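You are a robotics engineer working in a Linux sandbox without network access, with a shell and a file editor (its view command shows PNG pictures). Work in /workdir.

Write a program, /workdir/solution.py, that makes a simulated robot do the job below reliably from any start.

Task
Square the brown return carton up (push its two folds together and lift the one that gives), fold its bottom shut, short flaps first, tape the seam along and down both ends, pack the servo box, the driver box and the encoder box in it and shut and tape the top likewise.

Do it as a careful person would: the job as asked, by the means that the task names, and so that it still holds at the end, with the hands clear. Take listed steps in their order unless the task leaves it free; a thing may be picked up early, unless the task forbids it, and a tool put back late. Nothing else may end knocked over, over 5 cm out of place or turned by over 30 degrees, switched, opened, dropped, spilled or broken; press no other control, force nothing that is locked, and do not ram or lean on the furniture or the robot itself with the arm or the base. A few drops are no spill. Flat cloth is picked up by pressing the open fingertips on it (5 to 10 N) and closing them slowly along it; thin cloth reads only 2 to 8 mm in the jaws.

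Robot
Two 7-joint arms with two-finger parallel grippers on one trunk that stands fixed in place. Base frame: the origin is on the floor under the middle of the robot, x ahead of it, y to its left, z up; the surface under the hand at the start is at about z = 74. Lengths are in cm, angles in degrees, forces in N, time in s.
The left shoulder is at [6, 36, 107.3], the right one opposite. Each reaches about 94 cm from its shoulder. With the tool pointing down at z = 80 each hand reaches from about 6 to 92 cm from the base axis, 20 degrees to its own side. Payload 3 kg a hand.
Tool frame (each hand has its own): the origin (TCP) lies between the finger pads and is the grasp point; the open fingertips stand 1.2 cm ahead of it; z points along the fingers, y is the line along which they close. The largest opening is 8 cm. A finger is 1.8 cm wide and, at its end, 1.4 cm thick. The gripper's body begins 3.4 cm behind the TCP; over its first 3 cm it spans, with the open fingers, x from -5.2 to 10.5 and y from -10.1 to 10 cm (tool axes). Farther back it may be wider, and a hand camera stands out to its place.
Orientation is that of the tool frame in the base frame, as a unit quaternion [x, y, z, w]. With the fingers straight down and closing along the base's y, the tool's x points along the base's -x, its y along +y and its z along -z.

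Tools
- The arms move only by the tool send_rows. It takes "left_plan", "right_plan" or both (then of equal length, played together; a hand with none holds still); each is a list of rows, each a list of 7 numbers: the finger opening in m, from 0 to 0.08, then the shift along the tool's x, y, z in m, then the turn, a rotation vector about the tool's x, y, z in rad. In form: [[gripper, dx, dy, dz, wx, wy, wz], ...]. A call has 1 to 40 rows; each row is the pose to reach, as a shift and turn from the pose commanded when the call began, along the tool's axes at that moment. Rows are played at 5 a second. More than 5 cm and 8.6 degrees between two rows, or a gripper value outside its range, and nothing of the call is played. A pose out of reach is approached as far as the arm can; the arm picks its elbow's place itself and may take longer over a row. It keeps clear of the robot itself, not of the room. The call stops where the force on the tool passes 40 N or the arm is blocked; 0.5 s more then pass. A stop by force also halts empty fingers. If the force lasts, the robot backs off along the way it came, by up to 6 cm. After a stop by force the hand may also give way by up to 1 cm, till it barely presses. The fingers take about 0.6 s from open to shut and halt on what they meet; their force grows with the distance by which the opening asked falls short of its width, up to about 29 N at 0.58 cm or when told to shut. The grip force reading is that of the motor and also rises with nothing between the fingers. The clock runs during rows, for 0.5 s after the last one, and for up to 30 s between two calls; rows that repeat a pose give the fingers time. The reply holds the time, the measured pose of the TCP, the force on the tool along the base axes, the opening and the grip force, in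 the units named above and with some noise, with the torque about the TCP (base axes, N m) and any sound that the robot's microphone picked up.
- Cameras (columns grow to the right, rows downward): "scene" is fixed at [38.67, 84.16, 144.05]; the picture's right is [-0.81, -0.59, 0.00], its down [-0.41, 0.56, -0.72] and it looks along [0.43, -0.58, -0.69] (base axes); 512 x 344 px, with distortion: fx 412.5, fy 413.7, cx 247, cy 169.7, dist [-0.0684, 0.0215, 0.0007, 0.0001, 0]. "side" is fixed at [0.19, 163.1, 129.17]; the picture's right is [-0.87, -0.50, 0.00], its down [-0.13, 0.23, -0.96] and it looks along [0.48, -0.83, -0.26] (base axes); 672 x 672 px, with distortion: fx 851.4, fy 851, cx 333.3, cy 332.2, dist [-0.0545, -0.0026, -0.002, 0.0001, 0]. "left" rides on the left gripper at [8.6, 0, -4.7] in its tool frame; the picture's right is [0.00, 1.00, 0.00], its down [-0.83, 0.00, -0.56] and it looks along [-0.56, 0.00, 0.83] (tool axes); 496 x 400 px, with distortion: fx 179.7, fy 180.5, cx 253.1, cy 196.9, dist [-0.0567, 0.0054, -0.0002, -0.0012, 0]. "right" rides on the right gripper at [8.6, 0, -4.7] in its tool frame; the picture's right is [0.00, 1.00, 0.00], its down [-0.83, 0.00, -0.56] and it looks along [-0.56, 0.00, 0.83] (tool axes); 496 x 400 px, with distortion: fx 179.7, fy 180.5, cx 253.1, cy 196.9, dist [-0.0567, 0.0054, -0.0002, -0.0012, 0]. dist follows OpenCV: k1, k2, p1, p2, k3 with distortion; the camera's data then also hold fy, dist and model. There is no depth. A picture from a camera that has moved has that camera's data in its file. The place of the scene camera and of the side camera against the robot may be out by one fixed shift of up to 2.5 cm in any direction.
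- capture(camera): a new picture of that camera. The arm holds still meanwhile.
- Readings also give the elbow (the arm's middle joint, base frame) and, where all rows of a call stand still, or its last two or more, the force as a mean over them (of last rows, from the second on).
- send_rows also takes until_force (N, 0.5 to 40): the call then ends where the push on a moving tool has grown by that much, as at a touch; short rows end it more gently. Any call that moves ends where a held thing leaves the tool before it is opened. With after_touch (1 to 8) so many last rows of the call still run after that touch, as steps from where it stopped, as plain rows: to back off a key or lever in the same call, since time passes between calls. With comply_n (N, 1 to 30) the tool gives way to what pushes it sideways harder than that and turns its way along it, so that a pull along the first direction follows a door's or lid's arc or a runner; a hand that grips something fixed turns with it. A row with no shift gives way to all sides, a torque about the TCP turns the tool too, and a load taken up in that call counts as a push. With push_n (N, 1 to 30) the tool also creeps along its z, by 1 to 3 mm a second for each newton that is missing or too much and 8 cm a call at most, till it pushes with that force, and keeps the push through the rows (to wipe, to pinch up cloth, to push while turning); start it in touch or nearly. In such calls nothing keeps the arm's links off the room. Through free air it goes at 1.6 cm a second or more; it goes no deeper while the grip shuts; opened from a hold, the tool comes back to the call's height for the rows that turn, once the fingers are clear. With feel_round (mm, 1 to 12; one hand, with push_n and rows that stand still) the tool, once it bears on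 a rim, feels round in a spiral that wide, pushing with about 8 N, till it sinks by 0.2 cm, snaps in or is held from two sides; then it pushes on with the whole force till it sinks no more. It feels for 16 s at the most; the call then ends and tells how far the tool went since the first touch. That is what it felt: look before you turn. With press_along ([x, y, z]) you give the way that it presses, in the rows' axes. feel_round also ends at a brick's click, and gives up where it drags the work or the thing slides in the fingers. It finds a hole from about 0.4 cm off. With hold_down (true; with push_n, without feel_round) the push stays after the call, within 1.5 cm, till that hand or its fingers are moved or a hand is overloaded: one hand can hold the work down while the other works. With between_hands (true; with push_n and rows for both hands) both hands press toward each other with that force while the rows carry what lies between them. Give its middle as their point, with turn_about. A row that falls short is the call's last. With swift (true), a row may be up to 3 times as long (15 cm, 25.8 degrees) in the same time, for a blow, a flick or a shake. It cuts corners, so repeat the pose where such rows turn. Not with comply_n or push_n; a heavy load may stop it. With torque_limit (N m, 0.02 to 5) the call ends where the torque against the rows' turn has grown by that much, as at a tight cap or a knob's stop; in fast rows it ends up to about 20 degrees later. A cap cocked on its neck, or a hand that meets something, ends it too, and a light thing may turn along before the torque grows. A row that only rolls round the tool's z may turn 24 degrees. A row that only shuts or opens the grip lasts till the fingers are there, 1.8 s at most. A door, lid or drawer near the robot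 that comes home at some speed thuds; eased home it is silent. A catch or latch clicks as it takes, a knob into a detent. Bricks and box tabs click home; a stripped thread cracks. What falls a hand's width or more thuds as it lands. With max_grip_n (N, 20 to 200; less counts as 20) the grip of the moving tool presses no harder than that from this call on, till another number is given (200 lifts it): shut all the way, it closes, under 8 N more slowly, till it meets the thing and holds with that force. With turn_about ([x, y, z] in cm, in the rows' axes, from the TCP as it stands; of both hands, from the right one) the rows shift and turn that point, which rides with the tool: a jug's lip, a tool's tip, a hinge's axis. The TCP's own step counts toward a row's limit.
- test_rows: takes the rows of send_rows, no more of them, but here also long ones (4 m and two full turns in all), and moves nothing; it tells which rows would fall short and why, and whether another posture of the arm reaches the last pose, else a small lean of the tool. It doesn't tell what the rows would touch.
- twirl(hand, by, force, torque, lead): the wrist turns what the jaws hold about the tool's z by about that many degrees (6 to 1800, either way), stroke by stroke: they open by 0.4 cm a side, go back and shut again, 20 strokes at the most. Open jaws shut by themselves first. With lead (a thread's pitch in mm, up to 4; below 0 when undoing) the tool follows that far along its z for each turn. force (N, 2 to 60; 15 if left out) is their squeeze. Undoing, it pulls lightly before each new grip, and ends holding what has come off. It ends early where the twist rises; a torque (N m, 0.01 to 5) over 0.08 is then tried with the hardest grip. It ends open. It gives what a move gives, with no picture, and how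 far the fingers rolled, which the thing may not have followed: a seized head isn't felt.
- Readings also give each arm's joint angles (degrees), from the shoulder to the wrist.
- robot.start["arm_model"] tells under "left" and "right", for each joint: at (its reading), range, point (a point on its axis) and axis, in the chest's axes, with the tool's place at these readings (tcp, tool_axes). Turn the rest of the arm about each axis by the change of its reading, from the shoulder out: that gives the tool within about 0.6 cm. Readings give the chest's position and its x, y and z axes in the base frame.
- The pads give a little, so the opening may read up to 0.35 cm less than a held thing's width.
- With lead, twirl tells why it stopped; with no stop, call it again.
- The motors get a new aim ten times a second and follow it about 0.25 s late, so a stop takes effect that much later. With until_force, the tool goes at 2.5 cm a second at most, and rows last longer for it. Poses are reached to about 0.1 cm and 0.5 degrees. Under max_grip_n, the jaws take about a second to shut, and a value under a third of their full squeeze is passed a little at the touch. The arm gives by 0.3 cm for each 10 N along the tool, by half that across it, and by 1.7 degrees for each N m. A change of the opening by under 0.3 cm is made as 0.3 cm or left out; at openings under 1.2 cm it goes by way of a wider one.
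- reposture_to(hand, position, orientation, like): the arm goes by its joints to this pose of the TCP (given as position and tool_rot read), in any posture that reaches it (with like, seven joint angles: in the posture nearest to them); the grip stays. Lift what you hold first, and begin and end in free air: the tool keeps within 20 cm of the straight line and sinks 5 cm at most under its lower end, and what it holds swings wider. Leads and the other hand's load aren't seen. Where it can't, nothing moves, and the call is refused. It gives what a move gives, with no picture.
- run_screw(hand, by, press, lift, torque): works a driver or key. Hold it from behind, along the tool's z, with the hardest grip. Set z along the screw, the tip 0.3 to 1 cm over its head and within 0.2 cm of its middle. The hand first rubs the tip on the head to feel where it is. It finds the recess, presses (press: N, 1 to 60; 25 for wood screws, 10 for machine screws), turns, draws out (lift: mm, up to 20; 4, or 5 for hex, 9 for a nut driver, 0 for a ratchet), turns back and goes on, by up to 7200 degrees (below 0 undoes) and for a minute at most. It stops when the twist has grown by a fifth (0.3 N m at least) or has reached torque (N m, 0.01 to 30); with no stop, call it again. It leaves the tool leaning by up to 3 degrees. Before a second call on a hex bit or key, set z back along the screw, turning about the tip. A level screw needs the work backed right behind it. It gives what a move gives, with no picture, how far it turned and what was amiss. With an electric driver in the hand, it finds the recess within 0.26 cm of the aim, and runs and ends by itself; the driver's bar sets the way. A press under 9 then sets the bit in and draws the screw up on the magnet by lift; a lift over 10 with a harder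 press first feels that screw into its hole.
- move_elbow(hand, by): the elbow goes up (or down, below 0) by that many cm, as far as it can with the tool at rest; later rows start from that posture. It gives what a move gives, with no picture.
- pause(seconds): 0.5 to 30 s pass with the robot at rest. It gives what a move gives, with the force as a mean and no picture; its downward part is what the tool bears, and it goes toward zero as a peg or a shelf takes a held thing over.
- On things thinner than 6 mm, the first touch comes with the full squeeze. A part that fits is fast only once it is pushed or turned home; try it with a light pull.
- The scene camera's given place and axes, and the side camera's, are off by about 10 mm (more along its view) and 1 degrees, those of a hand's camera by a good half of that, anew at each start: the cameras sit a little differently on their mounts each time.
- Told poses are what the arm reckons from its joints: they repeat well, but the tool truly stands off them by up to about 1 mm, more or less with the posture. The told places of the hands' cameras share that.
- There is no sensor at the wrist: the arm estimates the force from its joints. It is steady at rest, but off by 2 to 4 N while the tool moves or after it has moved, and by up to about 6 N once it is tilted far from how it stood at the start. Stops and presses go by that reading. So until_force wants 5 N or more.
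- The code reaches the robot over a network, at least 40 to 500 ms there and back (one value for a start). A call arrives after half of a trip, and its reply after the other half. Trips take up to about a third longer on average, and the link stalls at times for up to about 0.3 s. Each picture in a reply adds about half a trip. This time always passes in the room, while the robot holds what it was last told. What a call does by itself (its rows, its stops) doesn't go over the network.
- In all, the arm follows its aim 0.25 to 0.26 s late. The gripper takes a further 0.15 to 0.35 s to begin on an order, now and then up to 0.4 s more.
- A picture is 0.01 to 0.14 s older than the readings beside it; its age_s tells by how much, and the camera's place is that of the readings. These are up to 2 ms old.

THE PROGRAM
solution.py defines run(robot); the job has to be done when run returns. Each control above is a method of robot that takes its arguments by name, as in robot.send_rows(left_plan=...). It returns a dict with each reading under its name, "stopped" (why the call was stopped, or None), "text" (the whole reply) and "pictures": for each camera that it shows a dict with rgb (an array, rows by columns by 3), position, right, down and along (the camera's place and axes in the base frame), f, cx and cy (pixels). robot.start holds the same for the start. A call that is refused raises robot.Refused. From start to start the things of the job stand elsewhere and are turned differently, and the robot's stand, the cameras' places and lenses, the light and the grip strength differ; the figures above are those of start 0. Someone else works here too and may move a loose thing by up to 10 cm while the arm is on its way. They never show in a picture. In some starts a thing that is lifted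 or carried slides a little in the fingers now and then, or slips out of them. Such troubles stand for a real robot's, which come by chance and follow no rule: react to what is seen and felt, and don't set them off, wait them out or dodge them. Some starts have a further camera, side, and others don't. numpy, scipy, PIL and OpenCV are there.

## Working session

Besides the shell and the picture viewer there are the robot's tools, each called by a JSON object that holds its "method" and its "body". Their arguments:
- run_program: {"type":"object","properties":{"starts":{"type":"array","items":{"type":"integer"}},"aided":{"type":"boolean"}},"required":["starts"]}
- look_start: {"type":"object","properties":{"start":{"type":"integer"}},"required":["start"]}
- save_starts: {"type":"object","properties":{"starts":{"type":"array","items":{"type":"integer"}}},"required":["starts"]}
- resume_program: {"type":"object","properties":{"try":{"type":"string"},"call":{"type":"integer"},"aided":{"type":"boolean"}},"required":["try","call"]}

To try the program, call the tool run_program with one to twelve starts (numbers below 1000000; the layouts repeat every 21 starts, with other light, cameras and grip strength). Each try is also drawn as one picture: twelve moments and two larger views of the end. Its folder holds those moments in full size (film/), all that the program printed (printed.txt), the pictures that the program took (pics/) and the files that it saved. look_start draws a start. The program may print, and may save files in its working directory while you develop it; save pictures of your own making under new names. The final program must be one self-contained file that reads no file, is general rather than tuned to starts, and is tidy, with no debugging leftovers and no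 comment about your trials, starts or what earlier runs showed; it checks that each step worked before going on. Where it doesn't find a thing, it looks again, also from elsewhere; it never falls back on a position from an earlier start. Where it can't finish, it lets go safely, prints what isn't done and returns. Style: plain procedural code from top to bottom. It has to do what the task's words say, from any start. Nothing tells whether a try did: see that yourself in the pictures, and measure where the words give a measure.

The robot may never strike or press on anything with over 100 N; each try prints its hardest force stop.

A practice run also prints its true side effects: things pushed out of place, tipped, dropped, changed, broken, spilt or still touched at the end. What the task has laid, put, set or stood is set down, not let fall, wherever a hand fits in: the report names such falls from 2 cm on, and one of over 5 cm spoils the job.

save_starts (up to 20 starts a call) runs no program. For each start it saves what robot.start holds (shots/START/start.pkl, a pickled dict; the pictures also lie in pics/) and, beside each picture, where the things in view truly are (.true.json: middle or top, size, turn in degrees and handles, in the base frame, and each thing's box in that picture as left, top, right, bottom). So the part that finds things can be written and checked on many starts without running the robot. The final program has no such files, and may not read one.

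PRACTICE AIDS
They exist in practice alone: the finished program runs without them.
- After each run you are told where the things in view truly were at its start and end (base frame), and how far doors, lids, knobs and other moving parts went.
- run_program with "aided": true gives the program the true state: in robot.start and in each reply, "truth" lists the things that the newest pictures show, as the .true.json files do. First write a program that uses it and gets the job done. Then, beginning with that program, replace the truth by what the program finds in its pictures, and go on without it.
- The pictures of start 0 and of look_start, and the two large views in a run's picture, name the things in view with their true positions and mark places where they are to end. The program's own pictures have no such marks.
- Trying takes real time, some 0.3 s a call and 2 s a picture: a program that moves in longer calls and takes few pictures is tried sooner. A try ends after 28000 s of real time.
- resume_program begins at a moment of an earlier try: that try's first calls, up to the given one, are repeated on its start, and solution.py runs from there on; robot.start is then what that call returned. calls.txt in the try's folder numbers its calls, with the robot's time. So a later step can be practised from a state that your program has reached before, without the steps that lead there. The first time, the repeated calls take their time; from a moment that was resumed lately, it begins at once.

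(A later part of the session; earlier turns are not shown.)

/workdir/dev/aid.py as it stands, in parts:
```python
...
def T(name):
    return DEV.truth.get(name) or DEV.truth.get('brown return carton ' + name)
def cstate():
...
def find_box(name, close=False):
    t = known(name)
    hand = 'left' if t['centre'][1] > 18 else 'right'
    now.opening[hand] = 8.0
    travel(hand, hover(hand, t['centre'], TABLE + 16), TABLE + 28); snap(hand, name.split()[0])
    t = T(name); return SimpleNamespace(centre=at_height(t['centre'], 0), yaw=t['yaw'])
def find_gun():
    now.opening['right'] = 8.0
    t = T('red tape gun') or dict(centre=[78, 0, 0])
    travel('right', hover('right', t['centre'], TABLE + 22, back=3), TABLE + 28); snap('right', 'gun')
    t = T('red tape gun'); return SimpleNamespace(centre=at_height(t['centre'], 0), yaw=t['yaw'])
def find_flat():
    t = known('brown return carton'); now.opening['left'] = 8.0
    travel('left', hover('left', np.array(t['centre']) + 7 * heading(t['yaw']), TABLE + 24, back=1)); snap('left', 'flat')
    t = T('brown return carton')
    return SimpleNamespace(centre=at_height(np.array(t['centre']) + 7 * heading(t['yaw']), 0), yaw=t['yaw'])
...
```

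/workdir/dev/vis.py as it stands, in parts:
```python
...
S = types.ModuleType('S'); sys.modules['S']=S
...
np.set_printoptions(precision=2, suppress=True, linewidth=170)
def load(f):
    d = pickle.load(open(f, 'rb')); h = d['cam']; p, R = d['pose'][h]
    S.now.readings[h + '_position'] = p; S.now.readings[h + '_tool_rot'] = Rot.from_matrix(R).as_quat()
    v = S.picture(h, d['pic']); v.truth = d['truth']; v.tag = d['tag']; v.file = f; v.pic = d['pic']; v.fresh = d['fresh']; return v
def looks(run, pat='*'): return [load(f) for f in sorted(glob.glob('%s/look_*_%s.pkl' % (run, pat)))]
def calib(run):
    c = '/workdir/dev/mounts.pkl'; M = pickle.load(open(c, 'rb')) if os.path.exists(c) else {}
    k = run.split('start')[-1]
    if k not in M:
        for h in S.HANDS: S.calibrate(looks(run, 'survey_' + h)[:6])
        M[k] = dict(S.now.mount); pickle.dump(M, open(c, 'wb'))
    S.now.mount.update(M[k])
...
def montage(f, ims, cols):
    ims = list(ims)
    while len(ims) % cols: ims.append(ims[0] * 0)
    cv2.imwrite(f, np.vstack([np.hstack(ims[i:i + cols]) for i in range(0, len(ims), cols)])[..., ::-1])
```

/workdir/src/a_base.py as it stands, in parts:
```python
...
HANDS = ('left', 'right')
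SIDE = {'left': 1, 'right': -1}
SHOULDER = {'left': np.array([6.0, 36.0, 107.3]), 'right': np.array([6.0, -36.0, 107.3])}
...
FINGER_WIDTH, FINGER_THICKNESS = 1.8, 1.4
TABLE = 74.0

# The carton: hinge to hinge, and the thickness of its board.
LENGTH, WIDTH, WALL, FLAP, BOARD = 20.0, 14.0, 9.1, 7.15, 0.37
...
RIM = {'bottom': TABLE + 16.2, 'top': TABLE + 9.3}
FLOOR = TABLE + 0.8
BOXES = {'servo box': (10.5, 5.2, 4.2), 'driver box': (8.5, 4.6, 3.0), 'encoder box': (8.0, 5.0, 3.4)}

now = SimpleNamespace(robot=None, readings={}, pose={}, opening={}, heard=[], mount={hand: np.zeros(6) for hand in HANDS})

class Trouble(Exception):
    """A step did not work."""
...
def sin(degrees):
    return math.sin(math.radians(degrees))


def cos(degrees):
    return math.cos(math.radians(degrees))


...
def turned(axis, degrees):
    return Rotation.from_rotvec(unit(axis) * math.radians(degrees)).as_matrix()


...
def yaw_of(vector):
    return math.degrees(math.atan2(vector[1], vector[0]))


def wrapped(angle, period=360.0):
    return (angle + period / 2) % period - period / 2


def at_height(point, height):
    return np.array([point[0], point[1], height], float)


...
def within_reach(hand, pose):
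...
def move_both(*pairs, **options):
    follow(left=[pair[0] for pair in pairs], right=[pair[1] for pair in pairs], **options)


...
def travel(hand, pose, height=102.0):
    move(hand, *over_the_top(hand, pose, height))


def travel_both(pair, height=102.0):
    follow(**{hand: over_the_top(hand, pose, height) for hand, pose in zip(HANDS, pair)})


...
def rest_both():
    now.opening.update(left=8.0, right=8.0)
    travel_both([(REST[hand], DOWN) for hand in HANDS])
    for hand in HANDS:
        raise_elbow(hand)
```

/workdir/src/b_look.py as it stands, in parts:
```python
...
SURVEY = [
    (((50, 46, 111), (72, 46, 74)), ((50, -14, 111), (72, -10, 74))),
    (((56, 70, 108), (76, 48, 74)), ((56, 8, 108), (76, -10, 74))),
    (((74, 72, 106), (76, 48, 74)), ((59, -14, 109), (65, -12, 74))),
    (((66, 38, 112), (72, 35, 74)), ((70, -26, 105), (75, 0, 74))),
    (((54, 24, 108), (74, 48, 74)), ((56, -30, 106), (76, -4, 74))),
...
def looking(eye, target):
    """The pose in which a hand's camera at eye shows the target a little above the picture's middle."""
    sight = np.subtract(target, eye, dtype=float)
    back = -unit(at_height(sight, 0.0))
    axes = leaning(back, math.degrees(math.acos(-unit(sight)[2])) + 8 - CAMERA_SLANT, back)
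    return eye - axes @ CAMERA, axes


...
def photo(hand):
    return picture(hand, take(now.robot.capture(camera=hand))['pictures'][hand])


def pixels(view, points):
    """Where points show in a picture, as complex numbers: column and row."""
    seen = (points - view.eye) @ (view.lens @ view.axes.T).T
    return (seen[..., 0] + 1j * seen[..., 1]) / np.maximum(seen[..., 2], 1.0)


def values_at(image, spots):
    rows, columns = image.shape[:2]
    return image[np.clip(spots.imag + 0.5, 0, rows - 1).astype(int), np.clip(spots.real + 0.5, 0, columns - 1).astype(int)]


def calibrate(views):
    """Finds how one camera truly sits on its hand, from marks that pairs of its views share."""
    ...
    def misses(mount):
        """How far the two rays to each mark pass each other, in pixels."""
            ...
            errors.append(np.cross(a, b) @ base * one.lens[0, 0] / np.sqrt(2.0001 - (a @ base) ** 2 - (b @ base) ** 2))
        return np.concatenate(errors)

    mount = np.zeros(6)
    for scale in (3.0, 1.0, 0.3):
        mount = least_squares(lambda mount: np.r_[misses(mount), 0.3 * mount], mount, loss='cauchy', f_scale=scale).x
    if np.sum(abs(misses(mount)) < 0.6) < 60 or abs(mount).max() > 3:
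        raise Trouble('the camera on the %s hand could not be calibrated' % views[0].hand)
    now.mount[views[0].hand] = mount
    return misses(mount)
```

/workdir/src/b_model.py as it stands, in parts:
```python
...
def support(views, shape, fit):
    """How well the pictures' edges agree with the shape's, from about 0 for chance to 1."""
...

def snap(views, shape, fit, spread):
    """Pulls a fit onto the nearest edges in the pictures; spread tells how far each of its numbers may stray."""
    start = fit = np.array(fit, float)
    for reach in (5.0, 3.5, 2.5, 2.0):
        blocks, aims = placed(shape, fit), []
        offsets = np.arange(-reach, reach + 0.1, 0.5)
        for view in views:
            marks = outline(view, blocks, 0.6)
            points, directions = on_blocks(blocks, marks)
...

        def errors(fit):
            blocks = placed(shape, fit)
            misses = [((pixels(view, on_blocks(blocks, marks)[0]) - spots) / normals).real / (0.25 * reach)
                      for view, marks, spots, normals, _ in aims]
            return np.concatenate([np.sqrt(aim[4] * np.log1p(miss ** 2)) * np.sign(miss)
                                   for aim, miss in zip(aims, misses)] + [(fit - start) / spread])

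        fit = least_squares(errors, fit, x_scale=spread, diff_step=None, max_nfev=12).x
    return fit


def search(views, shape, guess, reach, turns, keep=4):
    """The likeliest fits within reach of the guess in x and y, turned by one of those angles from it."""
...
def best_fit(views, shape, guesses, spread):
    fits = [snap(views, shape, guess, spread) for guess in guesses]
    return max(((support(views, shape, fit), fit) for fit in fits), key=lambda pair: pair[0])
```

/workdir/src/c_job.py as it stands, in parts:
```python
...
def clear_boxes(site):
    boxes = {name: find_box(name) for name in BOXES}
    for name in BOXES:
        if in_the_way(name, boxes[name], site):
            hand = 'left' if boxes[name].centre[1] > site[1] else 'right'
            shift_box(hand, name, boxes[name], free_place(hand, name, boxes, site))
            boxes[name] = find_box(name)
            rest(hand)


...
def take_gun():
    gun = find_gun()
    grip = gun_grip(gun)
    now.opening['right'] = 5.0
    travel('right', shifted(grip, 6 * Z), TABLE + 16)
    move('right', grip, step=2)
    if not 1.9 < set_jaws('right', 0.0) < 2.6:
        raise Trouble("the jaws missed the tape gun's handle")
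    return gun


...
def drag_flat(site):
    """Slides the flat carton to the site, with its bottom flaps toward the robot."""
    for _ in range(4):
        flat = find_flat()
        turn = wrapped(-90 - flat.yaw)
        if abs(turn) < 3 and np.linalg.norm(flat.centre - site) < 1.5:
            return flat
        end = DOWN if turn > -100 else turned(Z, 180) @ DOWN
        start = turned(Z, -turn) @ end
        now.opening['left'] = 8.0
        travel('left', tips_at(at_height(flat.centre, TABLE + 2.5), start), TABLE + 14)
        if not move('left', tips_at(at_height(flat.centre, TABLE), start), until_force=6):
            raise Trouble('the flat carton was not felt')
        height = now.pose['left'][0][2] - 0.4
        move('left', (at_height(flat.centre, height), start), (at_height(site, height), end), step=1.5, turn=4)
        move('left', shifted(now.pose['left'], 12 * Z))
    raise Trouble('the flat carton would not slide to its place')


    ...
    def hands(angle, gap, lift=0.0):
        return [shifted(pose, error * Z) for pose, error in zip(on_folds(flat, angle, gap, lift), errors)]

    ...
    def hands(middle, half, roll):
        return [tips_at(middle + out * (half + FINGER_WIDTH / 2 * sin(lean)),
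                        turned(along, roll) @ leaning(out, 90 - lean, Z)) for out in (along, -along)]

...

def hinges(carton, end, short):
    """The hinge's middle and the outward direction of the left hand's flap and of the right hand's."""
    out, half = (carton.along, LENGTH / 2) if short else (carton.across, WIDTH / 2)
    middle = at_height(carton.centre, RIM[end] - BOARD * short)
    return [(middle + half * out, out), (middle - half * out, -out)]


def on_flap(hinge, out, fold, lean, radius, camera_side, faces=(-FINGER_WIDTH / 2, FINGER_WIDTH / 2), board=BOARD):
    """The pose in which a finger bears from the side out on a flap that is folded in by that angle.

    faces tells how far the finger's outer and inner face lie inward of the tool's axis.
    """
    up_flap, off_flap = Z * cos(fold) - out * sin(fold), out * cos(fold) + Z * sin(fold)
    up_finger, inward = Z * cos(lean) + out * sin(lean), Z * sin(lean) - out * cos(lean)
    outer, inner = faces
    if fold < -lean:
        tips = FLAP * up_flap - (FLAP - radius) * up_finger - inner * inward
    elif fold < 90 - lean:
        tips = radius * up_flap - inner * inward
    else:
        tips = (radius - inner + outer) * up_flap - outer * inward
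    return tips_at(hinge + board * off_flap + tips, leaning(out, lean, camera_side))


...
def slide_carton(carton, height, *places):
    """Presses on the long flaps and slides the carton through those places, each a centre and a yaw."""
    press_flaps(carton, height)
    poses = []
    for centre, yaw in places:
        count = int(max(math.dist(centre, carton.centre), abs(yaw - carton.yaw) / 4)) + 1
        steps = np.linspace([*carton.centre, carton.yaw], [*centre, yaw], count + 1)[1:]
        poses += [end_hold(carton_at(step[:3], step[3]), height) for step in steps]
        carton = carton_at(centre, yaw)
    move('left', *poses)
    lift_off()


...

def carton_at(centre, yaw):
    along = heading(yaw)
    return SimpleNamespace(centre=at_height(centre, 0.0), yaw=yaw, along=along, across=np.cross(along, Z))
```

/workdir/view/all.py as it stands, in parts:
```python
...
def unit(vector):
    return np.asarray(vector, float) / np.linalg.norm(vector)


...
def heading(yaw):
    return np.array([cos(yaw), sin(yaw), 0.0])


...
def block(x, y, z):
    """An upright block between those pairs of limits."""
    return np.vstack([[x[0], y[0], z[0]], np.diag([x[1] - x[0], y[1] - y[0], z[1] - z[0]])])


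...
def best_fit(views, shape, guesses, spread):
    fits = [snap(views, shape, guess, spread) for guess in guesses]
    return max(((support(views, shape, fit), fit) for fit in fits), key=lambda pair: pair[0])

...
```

View /workdir/view/a.png

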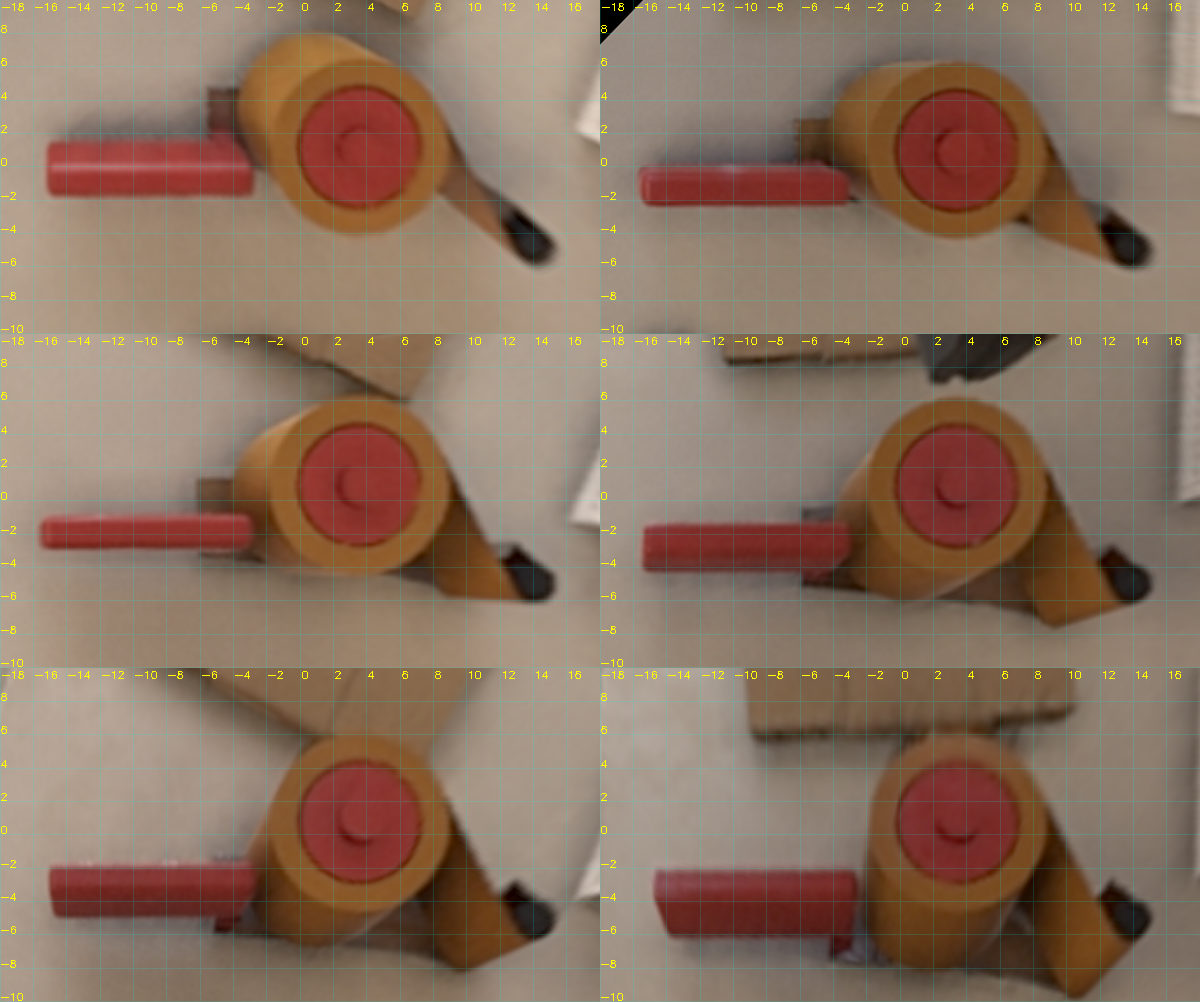

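```bash
cd /workdir; cat > dev/t.py <<'E'
exec(open('/workdir/dev/vis.py').read())
T=S.TABLE; ims=[]
def ring(c,r,n=16):
    P=[c+r*S.heading(a) for a in np.linspace(0,360,n+1)]
    return [np.array([a,b-a,.02*S.unit(a-c),.02*S.Z]) for a,b in zip(P,P[1:])]
def gun(u0,u1,hw,hh,hv,cu,cv,cz,r1,r2):
    c=np.array([cu,cv,cz]); return [S.block((u0,u1),(hv-hw,hv+hw),(76.9-hh,76.9+hh))]+ring(c,r1)+ring(c,r2)
for run in sorted(glob.glob('runs/054*')):
    calib(run); vs=looks(run,'survey_right')[:5]; t=vs[-1].truth['red tape gun']
    f=np.r_[t['centre'][:2],t['yaw'],-15.3,-3.1,1.05,1.6,-1.8,3.7,1,79.4,3.8,5.2]
    sc,fit=S.best_fit(vs,gun,[f],np.r_[1e-3,1e-3,1e-3,[.5]*10]); print('%.2f'%sc,fit[3:])
E
python3 dev/t.py
```

```text
0.80 [-15.21  -2.26   0.98   1.15  -1.86   3.42   0.79  79.52   3.58   5.32]
0.87 [-15.14  -2.03   1.03   1.01  -1.78   3.9    0.82  79.14   3.59   5.36]
0.88 [-15.3   -2.34   1.03   1.2   -1.69   3.51   0.96  79.4    3.63   5.38]
0.89 [-15.2   -2.05   1.     1.09  -1.79   3.76   1.01  79.26   3.64   5.43]
```

```bash
cd /workdir; python3 - <<'E'
p='/workdir/src/b_look.py'; s=open(p).read()
s=s.replace("    now.mount[views[0].hand] = mount\n    return misses(mount)\n","    now.mount[views[0].hand] = mount\n")
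open(p,'w').write(s)
p='/workdir/src/a_base.py'; s=open(p).read()
s=s.replace("now = SimpleNamespace(robot=None, readings={}, pose={}, opening={}, heard=[], mount={hand: np.zeros(6) for hand in HANDS})",
"now = SimpleNamespace(robot=None, readings={}, pose={}, opening={}, heard=[], mount={}, seen={}, edge=0.0, site=None)")
open(p,'w').write(s)
p='/workdir/src/b_model.py'; s=open(p).read()
s=s.replace("x_scale=spread, diff_step=None,","x_scale=spread,").replace("def snap(","def settle(").replace("[snap(views","[settle(views")
open(p,'w').write(s)
E
cat > src/b_things.py <<'E'


# ------------------------------------------------------------------ finding the things

GUN, FLAT = 'tape gun', 'flat carton'
GUN_HUB = np.array([3.7, 0.92, TABLE + 5.35])
DEPTH = WALL / 2 + FLAP    # from the middle of the walls to the tips of unfolded flaps
# The height of a thing's coloured top, the radius of that patch, and the weights of grey, red - green and green - blue.
PATCHES = {'servo box': (4.2, 2.2, (0, -1, -1)), 'driver box': (3.0, 2.0, (0, -1, 1)),
           'encoder box': (3.4, 2.2, (1.6, -1, -1)), GUN: (5.35, 3.2, (0, 0.8, -0.5)), FLAT: (0.9, 9.0, (0, 1, 1))}


def ring(centre, radius):
    points = [centre + radius * heading(angle) for angle in np.linspace(0, 360, 17)]
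    return [np.array([a, b - a, 0.02 * unit(a - centre), 0.02 * Z]) for a, b in zip(points, points[1:])]


def shape_of(name):
    if name == GUN:
        blocks = [block((-15.25, -2.5), (-2.82, -0.78), (TABLE + 1.75, TABLE + 4.05))]
        blocks += ring(GUN_HUB, 3.62) + ring(GUN_HUB, 5.35)
    else:
        length, width, height = BOXES.get(name, (LENGTH + WIDTH, 2 * DEPTH, 0.9))
        blocks = [block((-length / 2, length / 2), (-width / 2, width / 2), (TABLE, TABLE + height))]
    return lambda: blocks


def thing_at(centre, yaw, **more):
    along = heading(yaw)
    return SimpleNamespace(centre=at_height(centre, 0.0), yaw=yaw, along=along, across=np.cross(along, Z), **more)


def colours_at(view, points):
    """The colours of those points, and NaN where the view does not show them."""
    spots = pixels(view, points)
    shown = (values_at(view.clear, spots) > 0) & ((points - view.eye) @ view.axes[:, 2] > 5)
    return np.where(shown[..., None], values_at(view.colour, spots), np.nan)


def patches(views, name):
    """Places on the table where a patch of that thing's colour shows, the likeliest first."""
    height, radius, weights = PATCHES[name]
    grid = np.stack(np.meshgrid(np.arange(now.edge - 2, now.edge + 46, 0.5), np.arange(-45, 95, 0.5), [TABLE + height],
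                                indexing='ij'), axis=-1)[:, :, 0]
    total, count = np.zeros(grid.shape[:2]), np.full(grid.shape[:2], 1e-3)
    for view in views:
        tint = colours_at(view, grid) @ np.array(weights, float)
        weight = np.isfinite(tint) * (30 / np.linalg.norm(grid - view.eye, axis=2)) ** 3
        table = tint[12:60, 40:250][weight[12:60, 40:250] > 0]
        if len(table):
            total += weight * np.clip(np.nan_to_num(tint) - np.median(table), -0.3, 0.7)
            count += weight
    tint = total / (count + 0.05)
    score = cv2.GaussianBlur(tint, (0, 0), radius * 1.2) - 0.6 * cv2.GaussianBlur(tint, (0, 0), radius * 4.5)
    peaks = np.argwhere((score == maximum_filter(score, 11)) & (score > 0.05))
    return [grid[i, j] for i, j in peaks[np.argsort(-score[tuple(peaks.T)])[:3]]]


def slit_darkness(views, flat):
    """How dark the slits between the flaps are where they should lie."""
    ends = np.r_[np.arange(5.5, 11, 0.5), -np.arange(5.5, 11, 0.5)]
    points = (at_height(flat.centre, TABLE + 1.3) + ends[:, None, None] * flat.across
              + ((WIDTH - LENGTH) / 2 + np.arange(-1.2, 1.3, 0.1))[:, None] * flat.along)
    greys = np.concatenate([colours_at(view, points)[..., 0] for view in views])
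    greys = greys[np.isfinite(greys).all(axis=1)]
    return np.sum(np.median(greys, axis=1) - greys.min(axis=1))


def spot(views, name):
    """Where the views show that thing lying on the table, or None."""
    for place in patches(views, name):
        near = [view for view in views if np.isfinite(colours_at(view, place)[0])]
        near = sorted(near, key=lambda view: np.linalg.norm(view.eye - place))[:4]
        turns = np.arange(0, 360 if name == GUN else 180, 10 if name in BOXES else 5)
        guesses = search(near, shape_of(name), np.r_[place[:2], 0.0], 2.4 if name in BOXES else 6.0, turns, keep=3)
        score, fit = best_fit(near, shape_of(name), guesses, [2, 2, 10])
        if score > 0.55:
            both_ways = [thing_at(fit, wrapped(fit[2] + turn), score=score) for turn in (0, 180)]
            now.seen[name] = max(both_ways, key=lambda flat: slit_darkness(near, flat)) if name == FLAT else both_ways[0]
            return now.seen[name]
    return None


def survey(shift=0.0):
    """Pictures of the whole table from both hands."""
    rest_both()
    views = []
    for pair in SURVEY:
        move_both([looking(np.add(eye, [0, shift, abs(shift)]), target) for eye, target in pair])
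        views += [photo(hand) for hand in HANDS]
    rest_both()
    return views


def find_table():
    """Calibrates both cameras, finds the table's front edge and chooses the site of the work."""
    def edge():
        return [block((0, 0.02), (-35, 45), (TABLE - 0.02, TABLE))]

    views = survey()
    for hand in HANDS:
        calibrate([view for view in views if view.hand == hand])
    guesses = search(views, edge, np.array([55.0, SITE_Y, 0.0]), (11.4, 0), np.arange(-6, 7), keep=3)
    score, fit = best_fit(views, edge, guesses, [1, 0.01, 2])
    if score < 0.3:
        raise Trouble("the table's edge was not seen")
    now.edge, now.site = fit[0], np.array([fit[0] + 9.5, SITE_Y, 0.0])
    for name in PATCHES:
        spot(views, name)


def hand_for(place):
    return 'left' if place[1] > SITE_Y else 'right'


def look_down(hand, place, back, up, bearing=0.0):
    """A picture of that place from so far back toward the shoulder, or round from there, and so far up."""
    target = at_height(place, TABLE + 2)
    away = heading(yaw_of(target - SHOULDER[hand]) + bearing)
    poses = [looking(target - (back + more) * away + up * Z, target) for more in range(30)]
    now.opening[hand] = 8.0
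    travel(hand, next((pose for pose in poses if within_reach(hand, pose)), poses[-1]))
    return photo(hand)


def find(name):
    """Looks closely at a thing where it was last seen, and over the whole table when it is not there."""
    back, up = (9, 18) if name in BOXES else (12, 25)
    for shift in (0, 0, 3, -3):
        if name in now.seen:
            expected = now.seen.pop(name).centre
            hand = {GUN: 'right', FLAT: 'left'}.get(name) or hand_for(expected)
            thing = spot([look_down(hand, expected, back, up, bearing) for bearing in (-45 * SIDE[hand], 0)], name)
            if thing and np.linalg.norm(thing.centre - expected) < 6:
                return thing
        if name not in now.seen:
            spot(survey(shift), name)
    raise Trouble('the %s was not found' % name)


def hinges(carton, end, short):
    """The hinge's middle and the outward direction of the left hand's flap and of the right hand's."""
    out, half = (carton.along, LENGTH / 2) if short else (carton.across, WIDTH / 2)
    middle = at_height(carton.centre, RIM[end] - BOARD * short)
    return [(middle + half * out, out), (middle - half * out, -out)]


def carton_shape(state):
    """The carton lying on a long wall, open or with its far end shut, or standing with its bottom or top up."""
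    half_x, half_y = LENGTH / 2 + BOARD, WIDTH / 2 + BOARD

    def lying(shear):
        body = block((-half_x, half_x), (-DEPTH if state == 'open' else -WALL / 2 - BOARD, DEPTH), (TABLE, TABLE + 2 * half_y))
        body[[0, 3], 0] += half_y * sin(shear) * np.array([-1, 2])
        return [body]

    def standing(shear, *folds):
        blocks = [block((-half_x, half_x), (-half_y, half_y), (TABLE, RIM[state]))]
        flaps = [flap for short in (True, False) for flap in hinges(thing_at(0 * X, 0), state, short)]
        for (hinge, out), fold, length in zip(flaps, folds, (WIDTH, WIDTH, LENGTH, LENGTH)):
            side = np.cross(Z, out) * (length - 0.5)
            blocks.append([hinge - side / 2, side, FLAP * (Z * cos(fold) - out * sin(fold)),
                           BOARD * (out * cos(fold) + Z * sin(fold))])
        return np.array(blocks) @ np.array([X, Y + X * sin(shear), Z])

    return standing if state in RIM else lying


def fit_carton(views, state, expected, folds, reach):
    shape = carton_shape(state)
    spread = [2, 2, 10, 2] + [15] * 4 if state in RIM else [2, 2, 10, 8]
    guess = np.r_[expected.centre[:2], expected.yaw, 0.0, folds]
    guesses = search(views, shape, guess, reach, np.arange(-reach, reach + 1) * 4, keep=3)
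    for guess in guesses:
        for i in range(4, len(guess)):
            options = [np.r_[guess[:i], fold, guess[i + 1:]] for fold in np.arange(-78, 100, 6)]
            guess[:] = max(options, key=lambda fit: support(views, shape, fit) - 4e-4 * abs(fit[i] - folds[i - 4]))
    score, fit = best_fit(views, shape, guesses, spread)
    return thing_at(fit, fit[2], shear=fit[3], folds=fit[4:], score=score, views=views, state=state)


def carton_views(state, centre, yaw, round_by=0.0):
    """Two pictures from opposite corners; the left hand takes both while the right holds the gun."""
    top = RIM.get(state, TABLE + 11)
    target = at_height(centre, (TABLE + top) / 2 + 2)
    offsets = [(-17, 21), (-17, -21)] if yaw < 130 else [(-20, 15), (12, 21)]
    poses = [looking(at_height(centre, top + 22) + turned(Z, round_by) @ [*offset, 0], target) for offset in offsets]
    now.opening['left'] = 8.0
    if now.opening['right'] > 0:
        now.opening['right'] = 8.0
        travel_both(poses)
        return [photo(hand) for hand in HANDS]
    views = []
    for pose in poses[::-1]:
        travel('left', pose)
        views.append(photo('left'))
    return views


def find_carton(state, folds=(), centre=None, yaw=90.0):
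    """Finds the carton in that state near that place, or else near the site, with how far its flaps are folded."""
    expected = thing_at(now.site if centre is None else centre, yaw)
    for round_by, reach in ((0, 5), (15, 12), (-15, 12)):
        carton = fit_carton(carton_views(state, expected.centre, yaw, round_by), state, expected, folds, reach)
        if carton.score > 0.45:
            return carton
    raise Trouble('the carton was not found as it should be')
E
python3 - <<'E'
import re
p='/workdir/src/a_base.py'; s=open(p).read()
s=s.replace("TABLE = 74.0\n","TABLE = 74.0\nSITE_Y = 18.0            # both hands reach the work here\n")
open(p,'w').write(s)
p='/workdir/src/c_job.py'; s=open(p).read()
a=s.index("def hinges("); b=s.index("def on_flap("); s=s[:a]+s[b:]
s=s[:s.index("\n\ndef carton_at(")]
s=s.replace("carton_at(","thing_at(").replace("find_box(","find(").replace("find_gun()","find(GUN)").replace("find_flat()","find(FLAT)")
open(p,'w').write(s)
p='/workdir/dev/vis.py'; s=open(p).read()
s=s.replace("def load(f):","S.now.mount.update(left=np.zeros(6), right=np.zeros(6))\ndef load(f):")
open(p,'w').write(s)
E
cat > dev/t.py <<'E'
exec(open('/workdir/dev/vis.py').read())
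def true(tr,name):
    t=tr[{S.GUN:'red tape gun',S.FLAT:'brown return carton'}.get(name,name)]
    return np.r_[(np.array(t['centre'])+7*(name==S.FLAT)*S.heading(t['yaw']))[:2],t['yaw']]
for run,e in zip(sorted(glob.glob('runs/054*')),(58.7,58.3,53.8,53.8)):
    calib(run); vs=looks(run,'survey_*'); tr=vs[-1].truth; S.now.edge=e
    for name in S.PATCHES:
        t0=time.time(); P=S.patches(vs,name); t=S.spot(vs,name); g=true(tr,name)
        print(run[-6:],name[:6],[tuple((p[:2]-g[:2]).round().astype(int).tolist()) for p in P],'%.2f'%t.score,t.centre[:2]-g[:2],'%.1f'%S.wrapped(t.yaw-g[2],180 if name in S.BOXES else 360),'%.1fs'%(time.time()-t0))
    v=looks(run,'servo_*'); t=S.spot(v,'servo box'); print('close','%.2f'%t.score,t.centre[:2]-true(tr,'servo box')[:2])
E
python3 dev/t.py
```

```text
start0 servo  [(-1, 3), (0, -3), (10, -12)] 0.76 [ 0.04 -0.07] -2.2 0.3s
start0 driver [(1, 1), (-1, -44), (12, -51)] 0.74 [ 0.29 -0.07] -0.7 0.3sTraceback (most recent call last):
  File "/workdir/dev/t.py", line 9, in <module>
    print(run[-6:],name[:6],[tuple((p[:2]-g[:2]).round().astype(int).tolist()) for p in P],'%.2f'%t.score,t.centre[:2]-g[:2],'%.1f'%S.wrapped(t.yaw-g[2],180 if name in S.BOXES else 360),'%.1fs'%(time.time()-t0))
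                                                                                                  ^^^^^^^
AttributeError: 'NoneType' object has no attribute 'score'
```

```bash
cd /workdir; cat > dev/t2.py <<'E'
exec(open('/workdir/dev/vis.py').read())
run=sys.argv[1]; calib(run); vs=looks(run,sys.argv[3] if len(sys.argv)>3 else 'survey_*'); S.now.edge=float(sys.argv[2]); ims=[]
G=cv2.GaussianBlur
def spy(a,k,s):
    if a.ndim==2 and a.shape[1]==280: spy.l.append(a)
    return G(a,k,s)
spy.l=[]; cv2.GaussianBlur=spy
for n in S.PATCHES: P=S.patches(vs,n); print(n,[p[:2] for p in P]); ims.append(cv2.resize(np.clip(100+spy.l[-1]*220,0,255).astype(np.uint8),None,fx=2,fy=2)[...,None].repeat(3,2))
montage('view/a.png',ims,2)
E
python3 dev/t2.py runs/054_start0 58.7
```

```text
servo box [array([72.2, 61.5]), array([73.2, 56. ]), array([83.7, 46.5])]
driver box [array([86.2, 46. ]), array([84.7,  1. ]), array([97.2, -6. ])]
encoder box [array([97.2, 20. ]), array([ 72.7, -30.5]), array([104.2,  54. ])]
tape gun [array([88.7, -0.5]), array([75.2, -2.5]), array([ 81.7, -45. ])]
flat carton [array([90.7, -1.5]), array([72.2, 27. ]), array([63.2, 94.5])]
```

View /workdir/view/a.png

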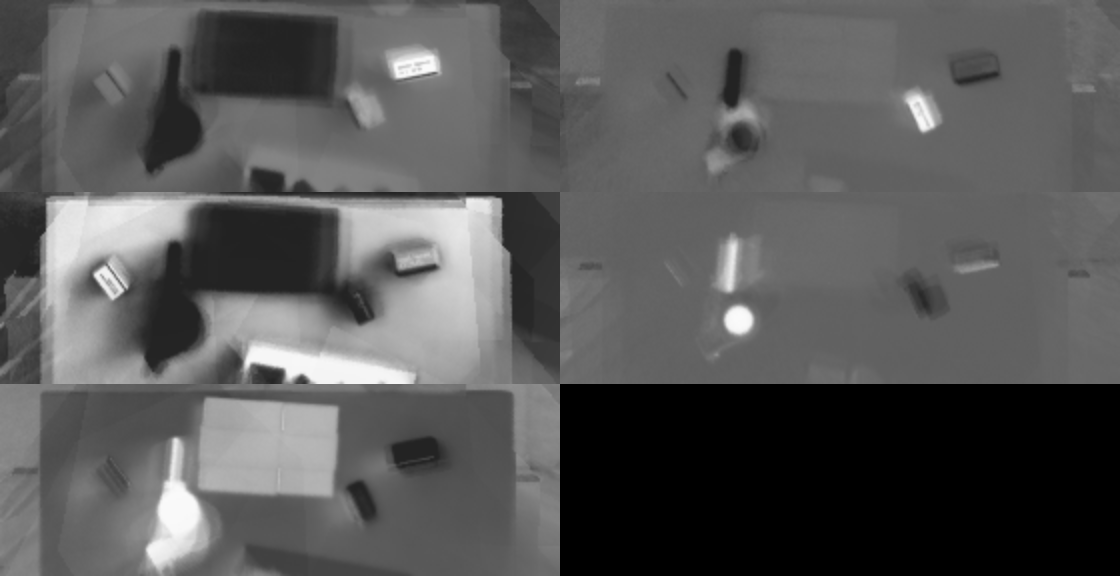

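```bash
cd /workdir; python3 - <<'E'
p='/workdir/src/b_things.py'; s=open(p).read()
a=s.index("# The height of a thing's coloured top"); b=s.index("\n\n\ndef ring(")
s=s[:a]+"TOPS = {**{name: size[2] for name, size in BOXES.items()}, GUN: 5.35, FLAT: 0.9}"+s[b:]
a=s.index("def patches("); b=s.index("def slit_darkness(")
s=s[:a]+'''def from_above(views, height):
    """A grid over the table at that height, and its colours against the table's own."""
    xs, ys = np.arange(now.edge - 2, now.edge + 46, 0.5), np.arange(-45, 95, 0.5)
    grid = np.stack(np.meshgrid(xs, ys, [TABLE + height], indexing='ij'), axis=-1)[:, :, 0]
    total, count = np.zeros(grid.shape), np.full(grid.shape[:2], 0.05)
    for view in views:
        colours = colours_at(view, grid)
        shown = np.isfinite(colours[..., 0])
        table = colours[shown & (abs(grid[..., 0] - now.edge - 16) < 13) & (abs(grid[..., 1] - 30) < 52)]
        if len(table) > 100:
            palest = table[np.argsort(table[:, 1] + table[:, 2])[len(table) // 20:len(table) // 3]]
            weight = shown * (30 / np.linalg.norm(grid - view.eye, axis=2)) ** 3
            total += weight[..., None] * np.nan_to_num(colours - np.median(palest, axis=0))
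            count += weight
    return grid, total / count[..., None]


def patches(views, name):
    """Places on the table where that thing's colours show, the likeliest first."""
    def blurred(image, radius):
        return cv2.GaussianBlur(image, (0, 0), 2 * radius)

    grid, colours = from_above(views, TOPS[name])
    grey, red, yellow = colours.transpose(2, 0, 1)
    if name == 'servo box':
        score = blurred(np.clip(-2 * np.maximum(red, yellow), 0, 0.5), 2)
    elif name == 'driver box':
        score = blurred(np.clip(2 * np.minimum(-red, yellow + 0.05), 0, 0.5), 2)
    elif name == 'encoder box':    # white, with a red stripe
        stripe = np.clip(red - yellow - blurred(red - yellow, 1.5), 0, 0.2)
        score = 12 * blurred(stripe, 1.5) + blurred(grey, 2) - blurred(grey, 5) - 3 * np.hypot(blurred(red, 2), blurred(yellow, 2))
    elif name == GUN:
        score = blurred(np.clip(red - yellow, 0, 0.6), 3)
    else:
        score = blurred(np.exp(-((red - 0.17) ** 2 + (yellow - 0.22) ** 2) / 0.12 ** 2), 7)
    peaks = np.argwhere((score == maximum_filter(score, 11)) & (score > 0.1))
    return [grid[i, j] for i, j in peaks[np.argsort(-score[tuple(peaks.T)])[:4]]]


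'''+s[b:]
s=s.replace("2.4 if name in BOXES else 6.0","3.0 if name in BOXES else 6.0").replace("for name in PATCHES:","for name in TOPS:")
open(p,'w').write(s)
E
sed -i 's/S.PATCHES/S.TOPS/' dev/t.py; python3 dev/t.py
```

```text
start0 servo  [(-1, -1)] 0.80 [ 0.24 -0.03] 0.7 0.3s
start0 driver [(-1, 1)] 0.73 [ 0.31 -0.05] -1.0 0.3sTraceback (most recent call last):
  File "/workdir/dev/t.py", line 9, in <module>
    print(run[-6:],name[:6],[tuple((p[:2]-g[:2]).round().astype(int).tolist()) for p in P],'%.2f'%t.score,t.centre[:2]-g[:2],'%.1f'%S.wrapped(t.yaw-g[2],180 if name in S.BOXES else 360),'%.1fs'%(time.time()-t0))
                                                                                                  ^^^^^^^
AttributeError: 'NoneType' object has no attribute 'score'
```

```bash
cd /workdir; cat > dev/t2.py <<'E'
exec(open('/workdir/dev/vis.py').read())
ims=[]
for run,e in zip(sorted(glob.glob('runs/054*')),(58.7,58.3,53.8,53.8)):
    calib(run); vs=looks(run,'survey_*'); S.now.edge=e; t=vs[-1].truth['encoder box']
    grid,c=S.from_above(vs,3.4); grey,red,yellow=c.transpose(2,0,1); B=lambda im,r: cv2.GaussianBlur(im,(0,0),2*r)
    i,j=int((t['centre'][0]-e+2)*2),int((t['centre'][1]+45)*2)
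    stripe=np.clip(red-yellow-B(red-yellow,1.5),0,.2)
    parts=[12*B(stripe,1.5),B(grey,2)-B(grey,5),3*np.hypot(B(red,2),B(yellow,2))]
    print([ '%.2f'%p[i,j] for p in parts],[p[:2]-t['centre'][:2] for p in S.patches(vs,'encoder box')], c[i,j], c[i+14,j+8])
    for a in (stripe*1200,100+parts[1]*500,100+250*(parts[0]+parts[1]-parts[2])): ims.append(cv2.resize(np.clip(a,0,255).astype(np.uint8),None,fx=1.6,fy=1.6)[...,None].repeat(3,2))
montage('view/a.png',ims,3)
E
python3 dev/t2.py
```

```text
['0.14', '0.09', '0.18'] [array([11.3, 66.3]), array([18.3, 37.8]), array([-17.2,  93.3]), array([ 3.3, 68.8])] [-0.2   0.03  0.02] [-0.29  0.09  0.11]
['0.14', '0.12', '0.20'] [array([-3.8, 88.6]), array([-7.8, 95.1]), array([-13.8,  87.6]), array([-18.3, 102.6])] [-0.11  0.03  0.02] [-0.33  0.08  0.11]
['0.10', '0.02', '0.23'] [array([19.1, 81.1]), array([21.6, 75.6]), array([-5.9, 96.6]), array([ 7.6, 77.1])] [-0.21  0.03  0.02] [-0.21  0.07  0.09]
['0.15', '0.09', '0.23'] [array([-22.7,  73.2]), array([-24.2,  99.2]), array([-10.2,  75.2]), array([17.8, 27.2])] [-0.23  0.03  0.02] [-0.29  0.08  0.1 ]
```

View /workdir/view/a.png

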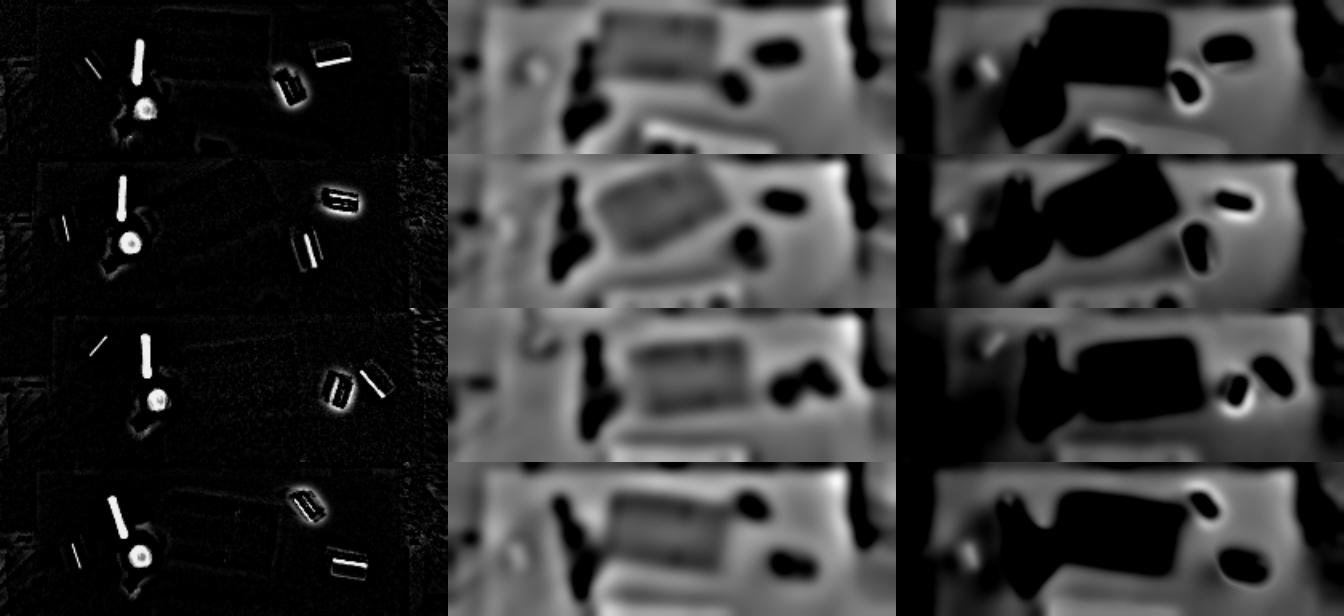

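```bash
cd /workdir; python3 - <<'E'
p='/workdir/src/b_things.py'; s=open(p).read()
a=s.index("        stripe = np.clip("); b=s.index("    elif name == GUN:\n        score")
s=s[:a]+'''        ground = cv2.morphologyEx(red, cv2.MORPH_OPEN, np.ones((5, 5)))
        white = maximum_filter(np.hypot(ground, yellow), 5) < 0.22
        score = 20 * blurred(np.clip(red - ground - 0.04, 0, 0.2) * white, 1.5)
'''+s[b:]
s=s.replace("grey, red, yellow = colours.transpose(2, 0, 1)","red, yellow = colours[..., 1], colours[..., 2]")
s=s.replace("(score > 0.1))","(score > 0.04))")
open(p,'w').write(s)
E
python3 dev/t.py
```

```text
start0 servo  [(-1, -1), (27, -22)] 0.80 [ 0.24 -0.03] 0.7 0.3s
start0 driver [(-1, 1), (19, -1), (19, -8)] 0.73 [ 0.31 -0.05] -1.0 0.3s
start0 encode [(-1, 2), (-22, 91), (-22, 39), (25, 46)] 0.66 [ 0.24 -0.06] -0.4 0.3s
start0 tape g [(-10, -1), (4, 1), (-11, 60), (-3, -44)] 0.83 [-0.07 -0.03] 0.0 3.4s
start0 flat c [(0, -2), (-10, -67), (32, -67), (-16, 72)] 0.87 [ 0.24 -0.34] -0.2 0.5s
close 0.66 [-0.24 -0.16]
start1 servo  [(-4, -1)] 0.84 [0.08 0.07] -0.0 0.3s
start1 driver [(0, -1)] 0.84 [0.12 0.07] 0.2 0.3s
start1 encode [(-1, 2), (24, 39), (-3, 112), (24, 45)] 0.59 [ 0.02 -0.12] -3.3 0.3s
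start1 tape g [(4, 1), (-9, -1), (7, 58), (4, -39)] 0.86 [ 0.03 -0.06] -1.2 1.7s
start1 flat c [(-1, 1), (30, -68), (-7, 71), (14, -40)] 0.85 [0.03 0.14] -0.1 0.5s
close 0.85 [0.05 0.17]
start2 servo  [(-1, 0)] 0.81 [-0.17  0.1 ] 0.9 0.3s
start2 driver [(-1, 1), (-27, -59), (-27, -77), (-21, 20)] 0.82 [-0.15  0.12] 0.3 0.3s
start2 encode [(1, 2), (13, 103), (-10, 100), (37, 28)] 0.62 [-0.29 -0.12] 0.1 0.2s
start2 tape g [(4, 1), (-9, -2), (-1, 69), (7, -47)] 0.89 [-0.16  0.1 ] -0.3 1.9s
start2 flat c [(-1, 3), (2, -77), (10, -42), (-11, 62)] 0.85 [ 0.02 -0.08] 0.4 0.6s
close 0.83 [-0.12  0.  ]
start3 servo  [(0, -1)] 0.87 [ 0.18 -0.03] -0.8 0.3s
start3 driver [(-1, 0)] 0.85 [-0.06 -0.03] 1.2 0.3s
start3 encode [(-1, 2), (-7, 107), (8, -22), (-30, 105)] 0.77 [0.02 0.  ] 0.5 0.2s
start3 tape g [(3, 2), (-8, -4), (5, 68), (5, -41)] 0.91 [-0.03  0.08] 0.1 1.8s
start3 flat c [(1, -1), (-12, -70), (24, -70), (11, -37)] 0.86 [ 0.27 -0.2 ] 0.6 0.5s
close 0.87 [0.35 0.11]
```

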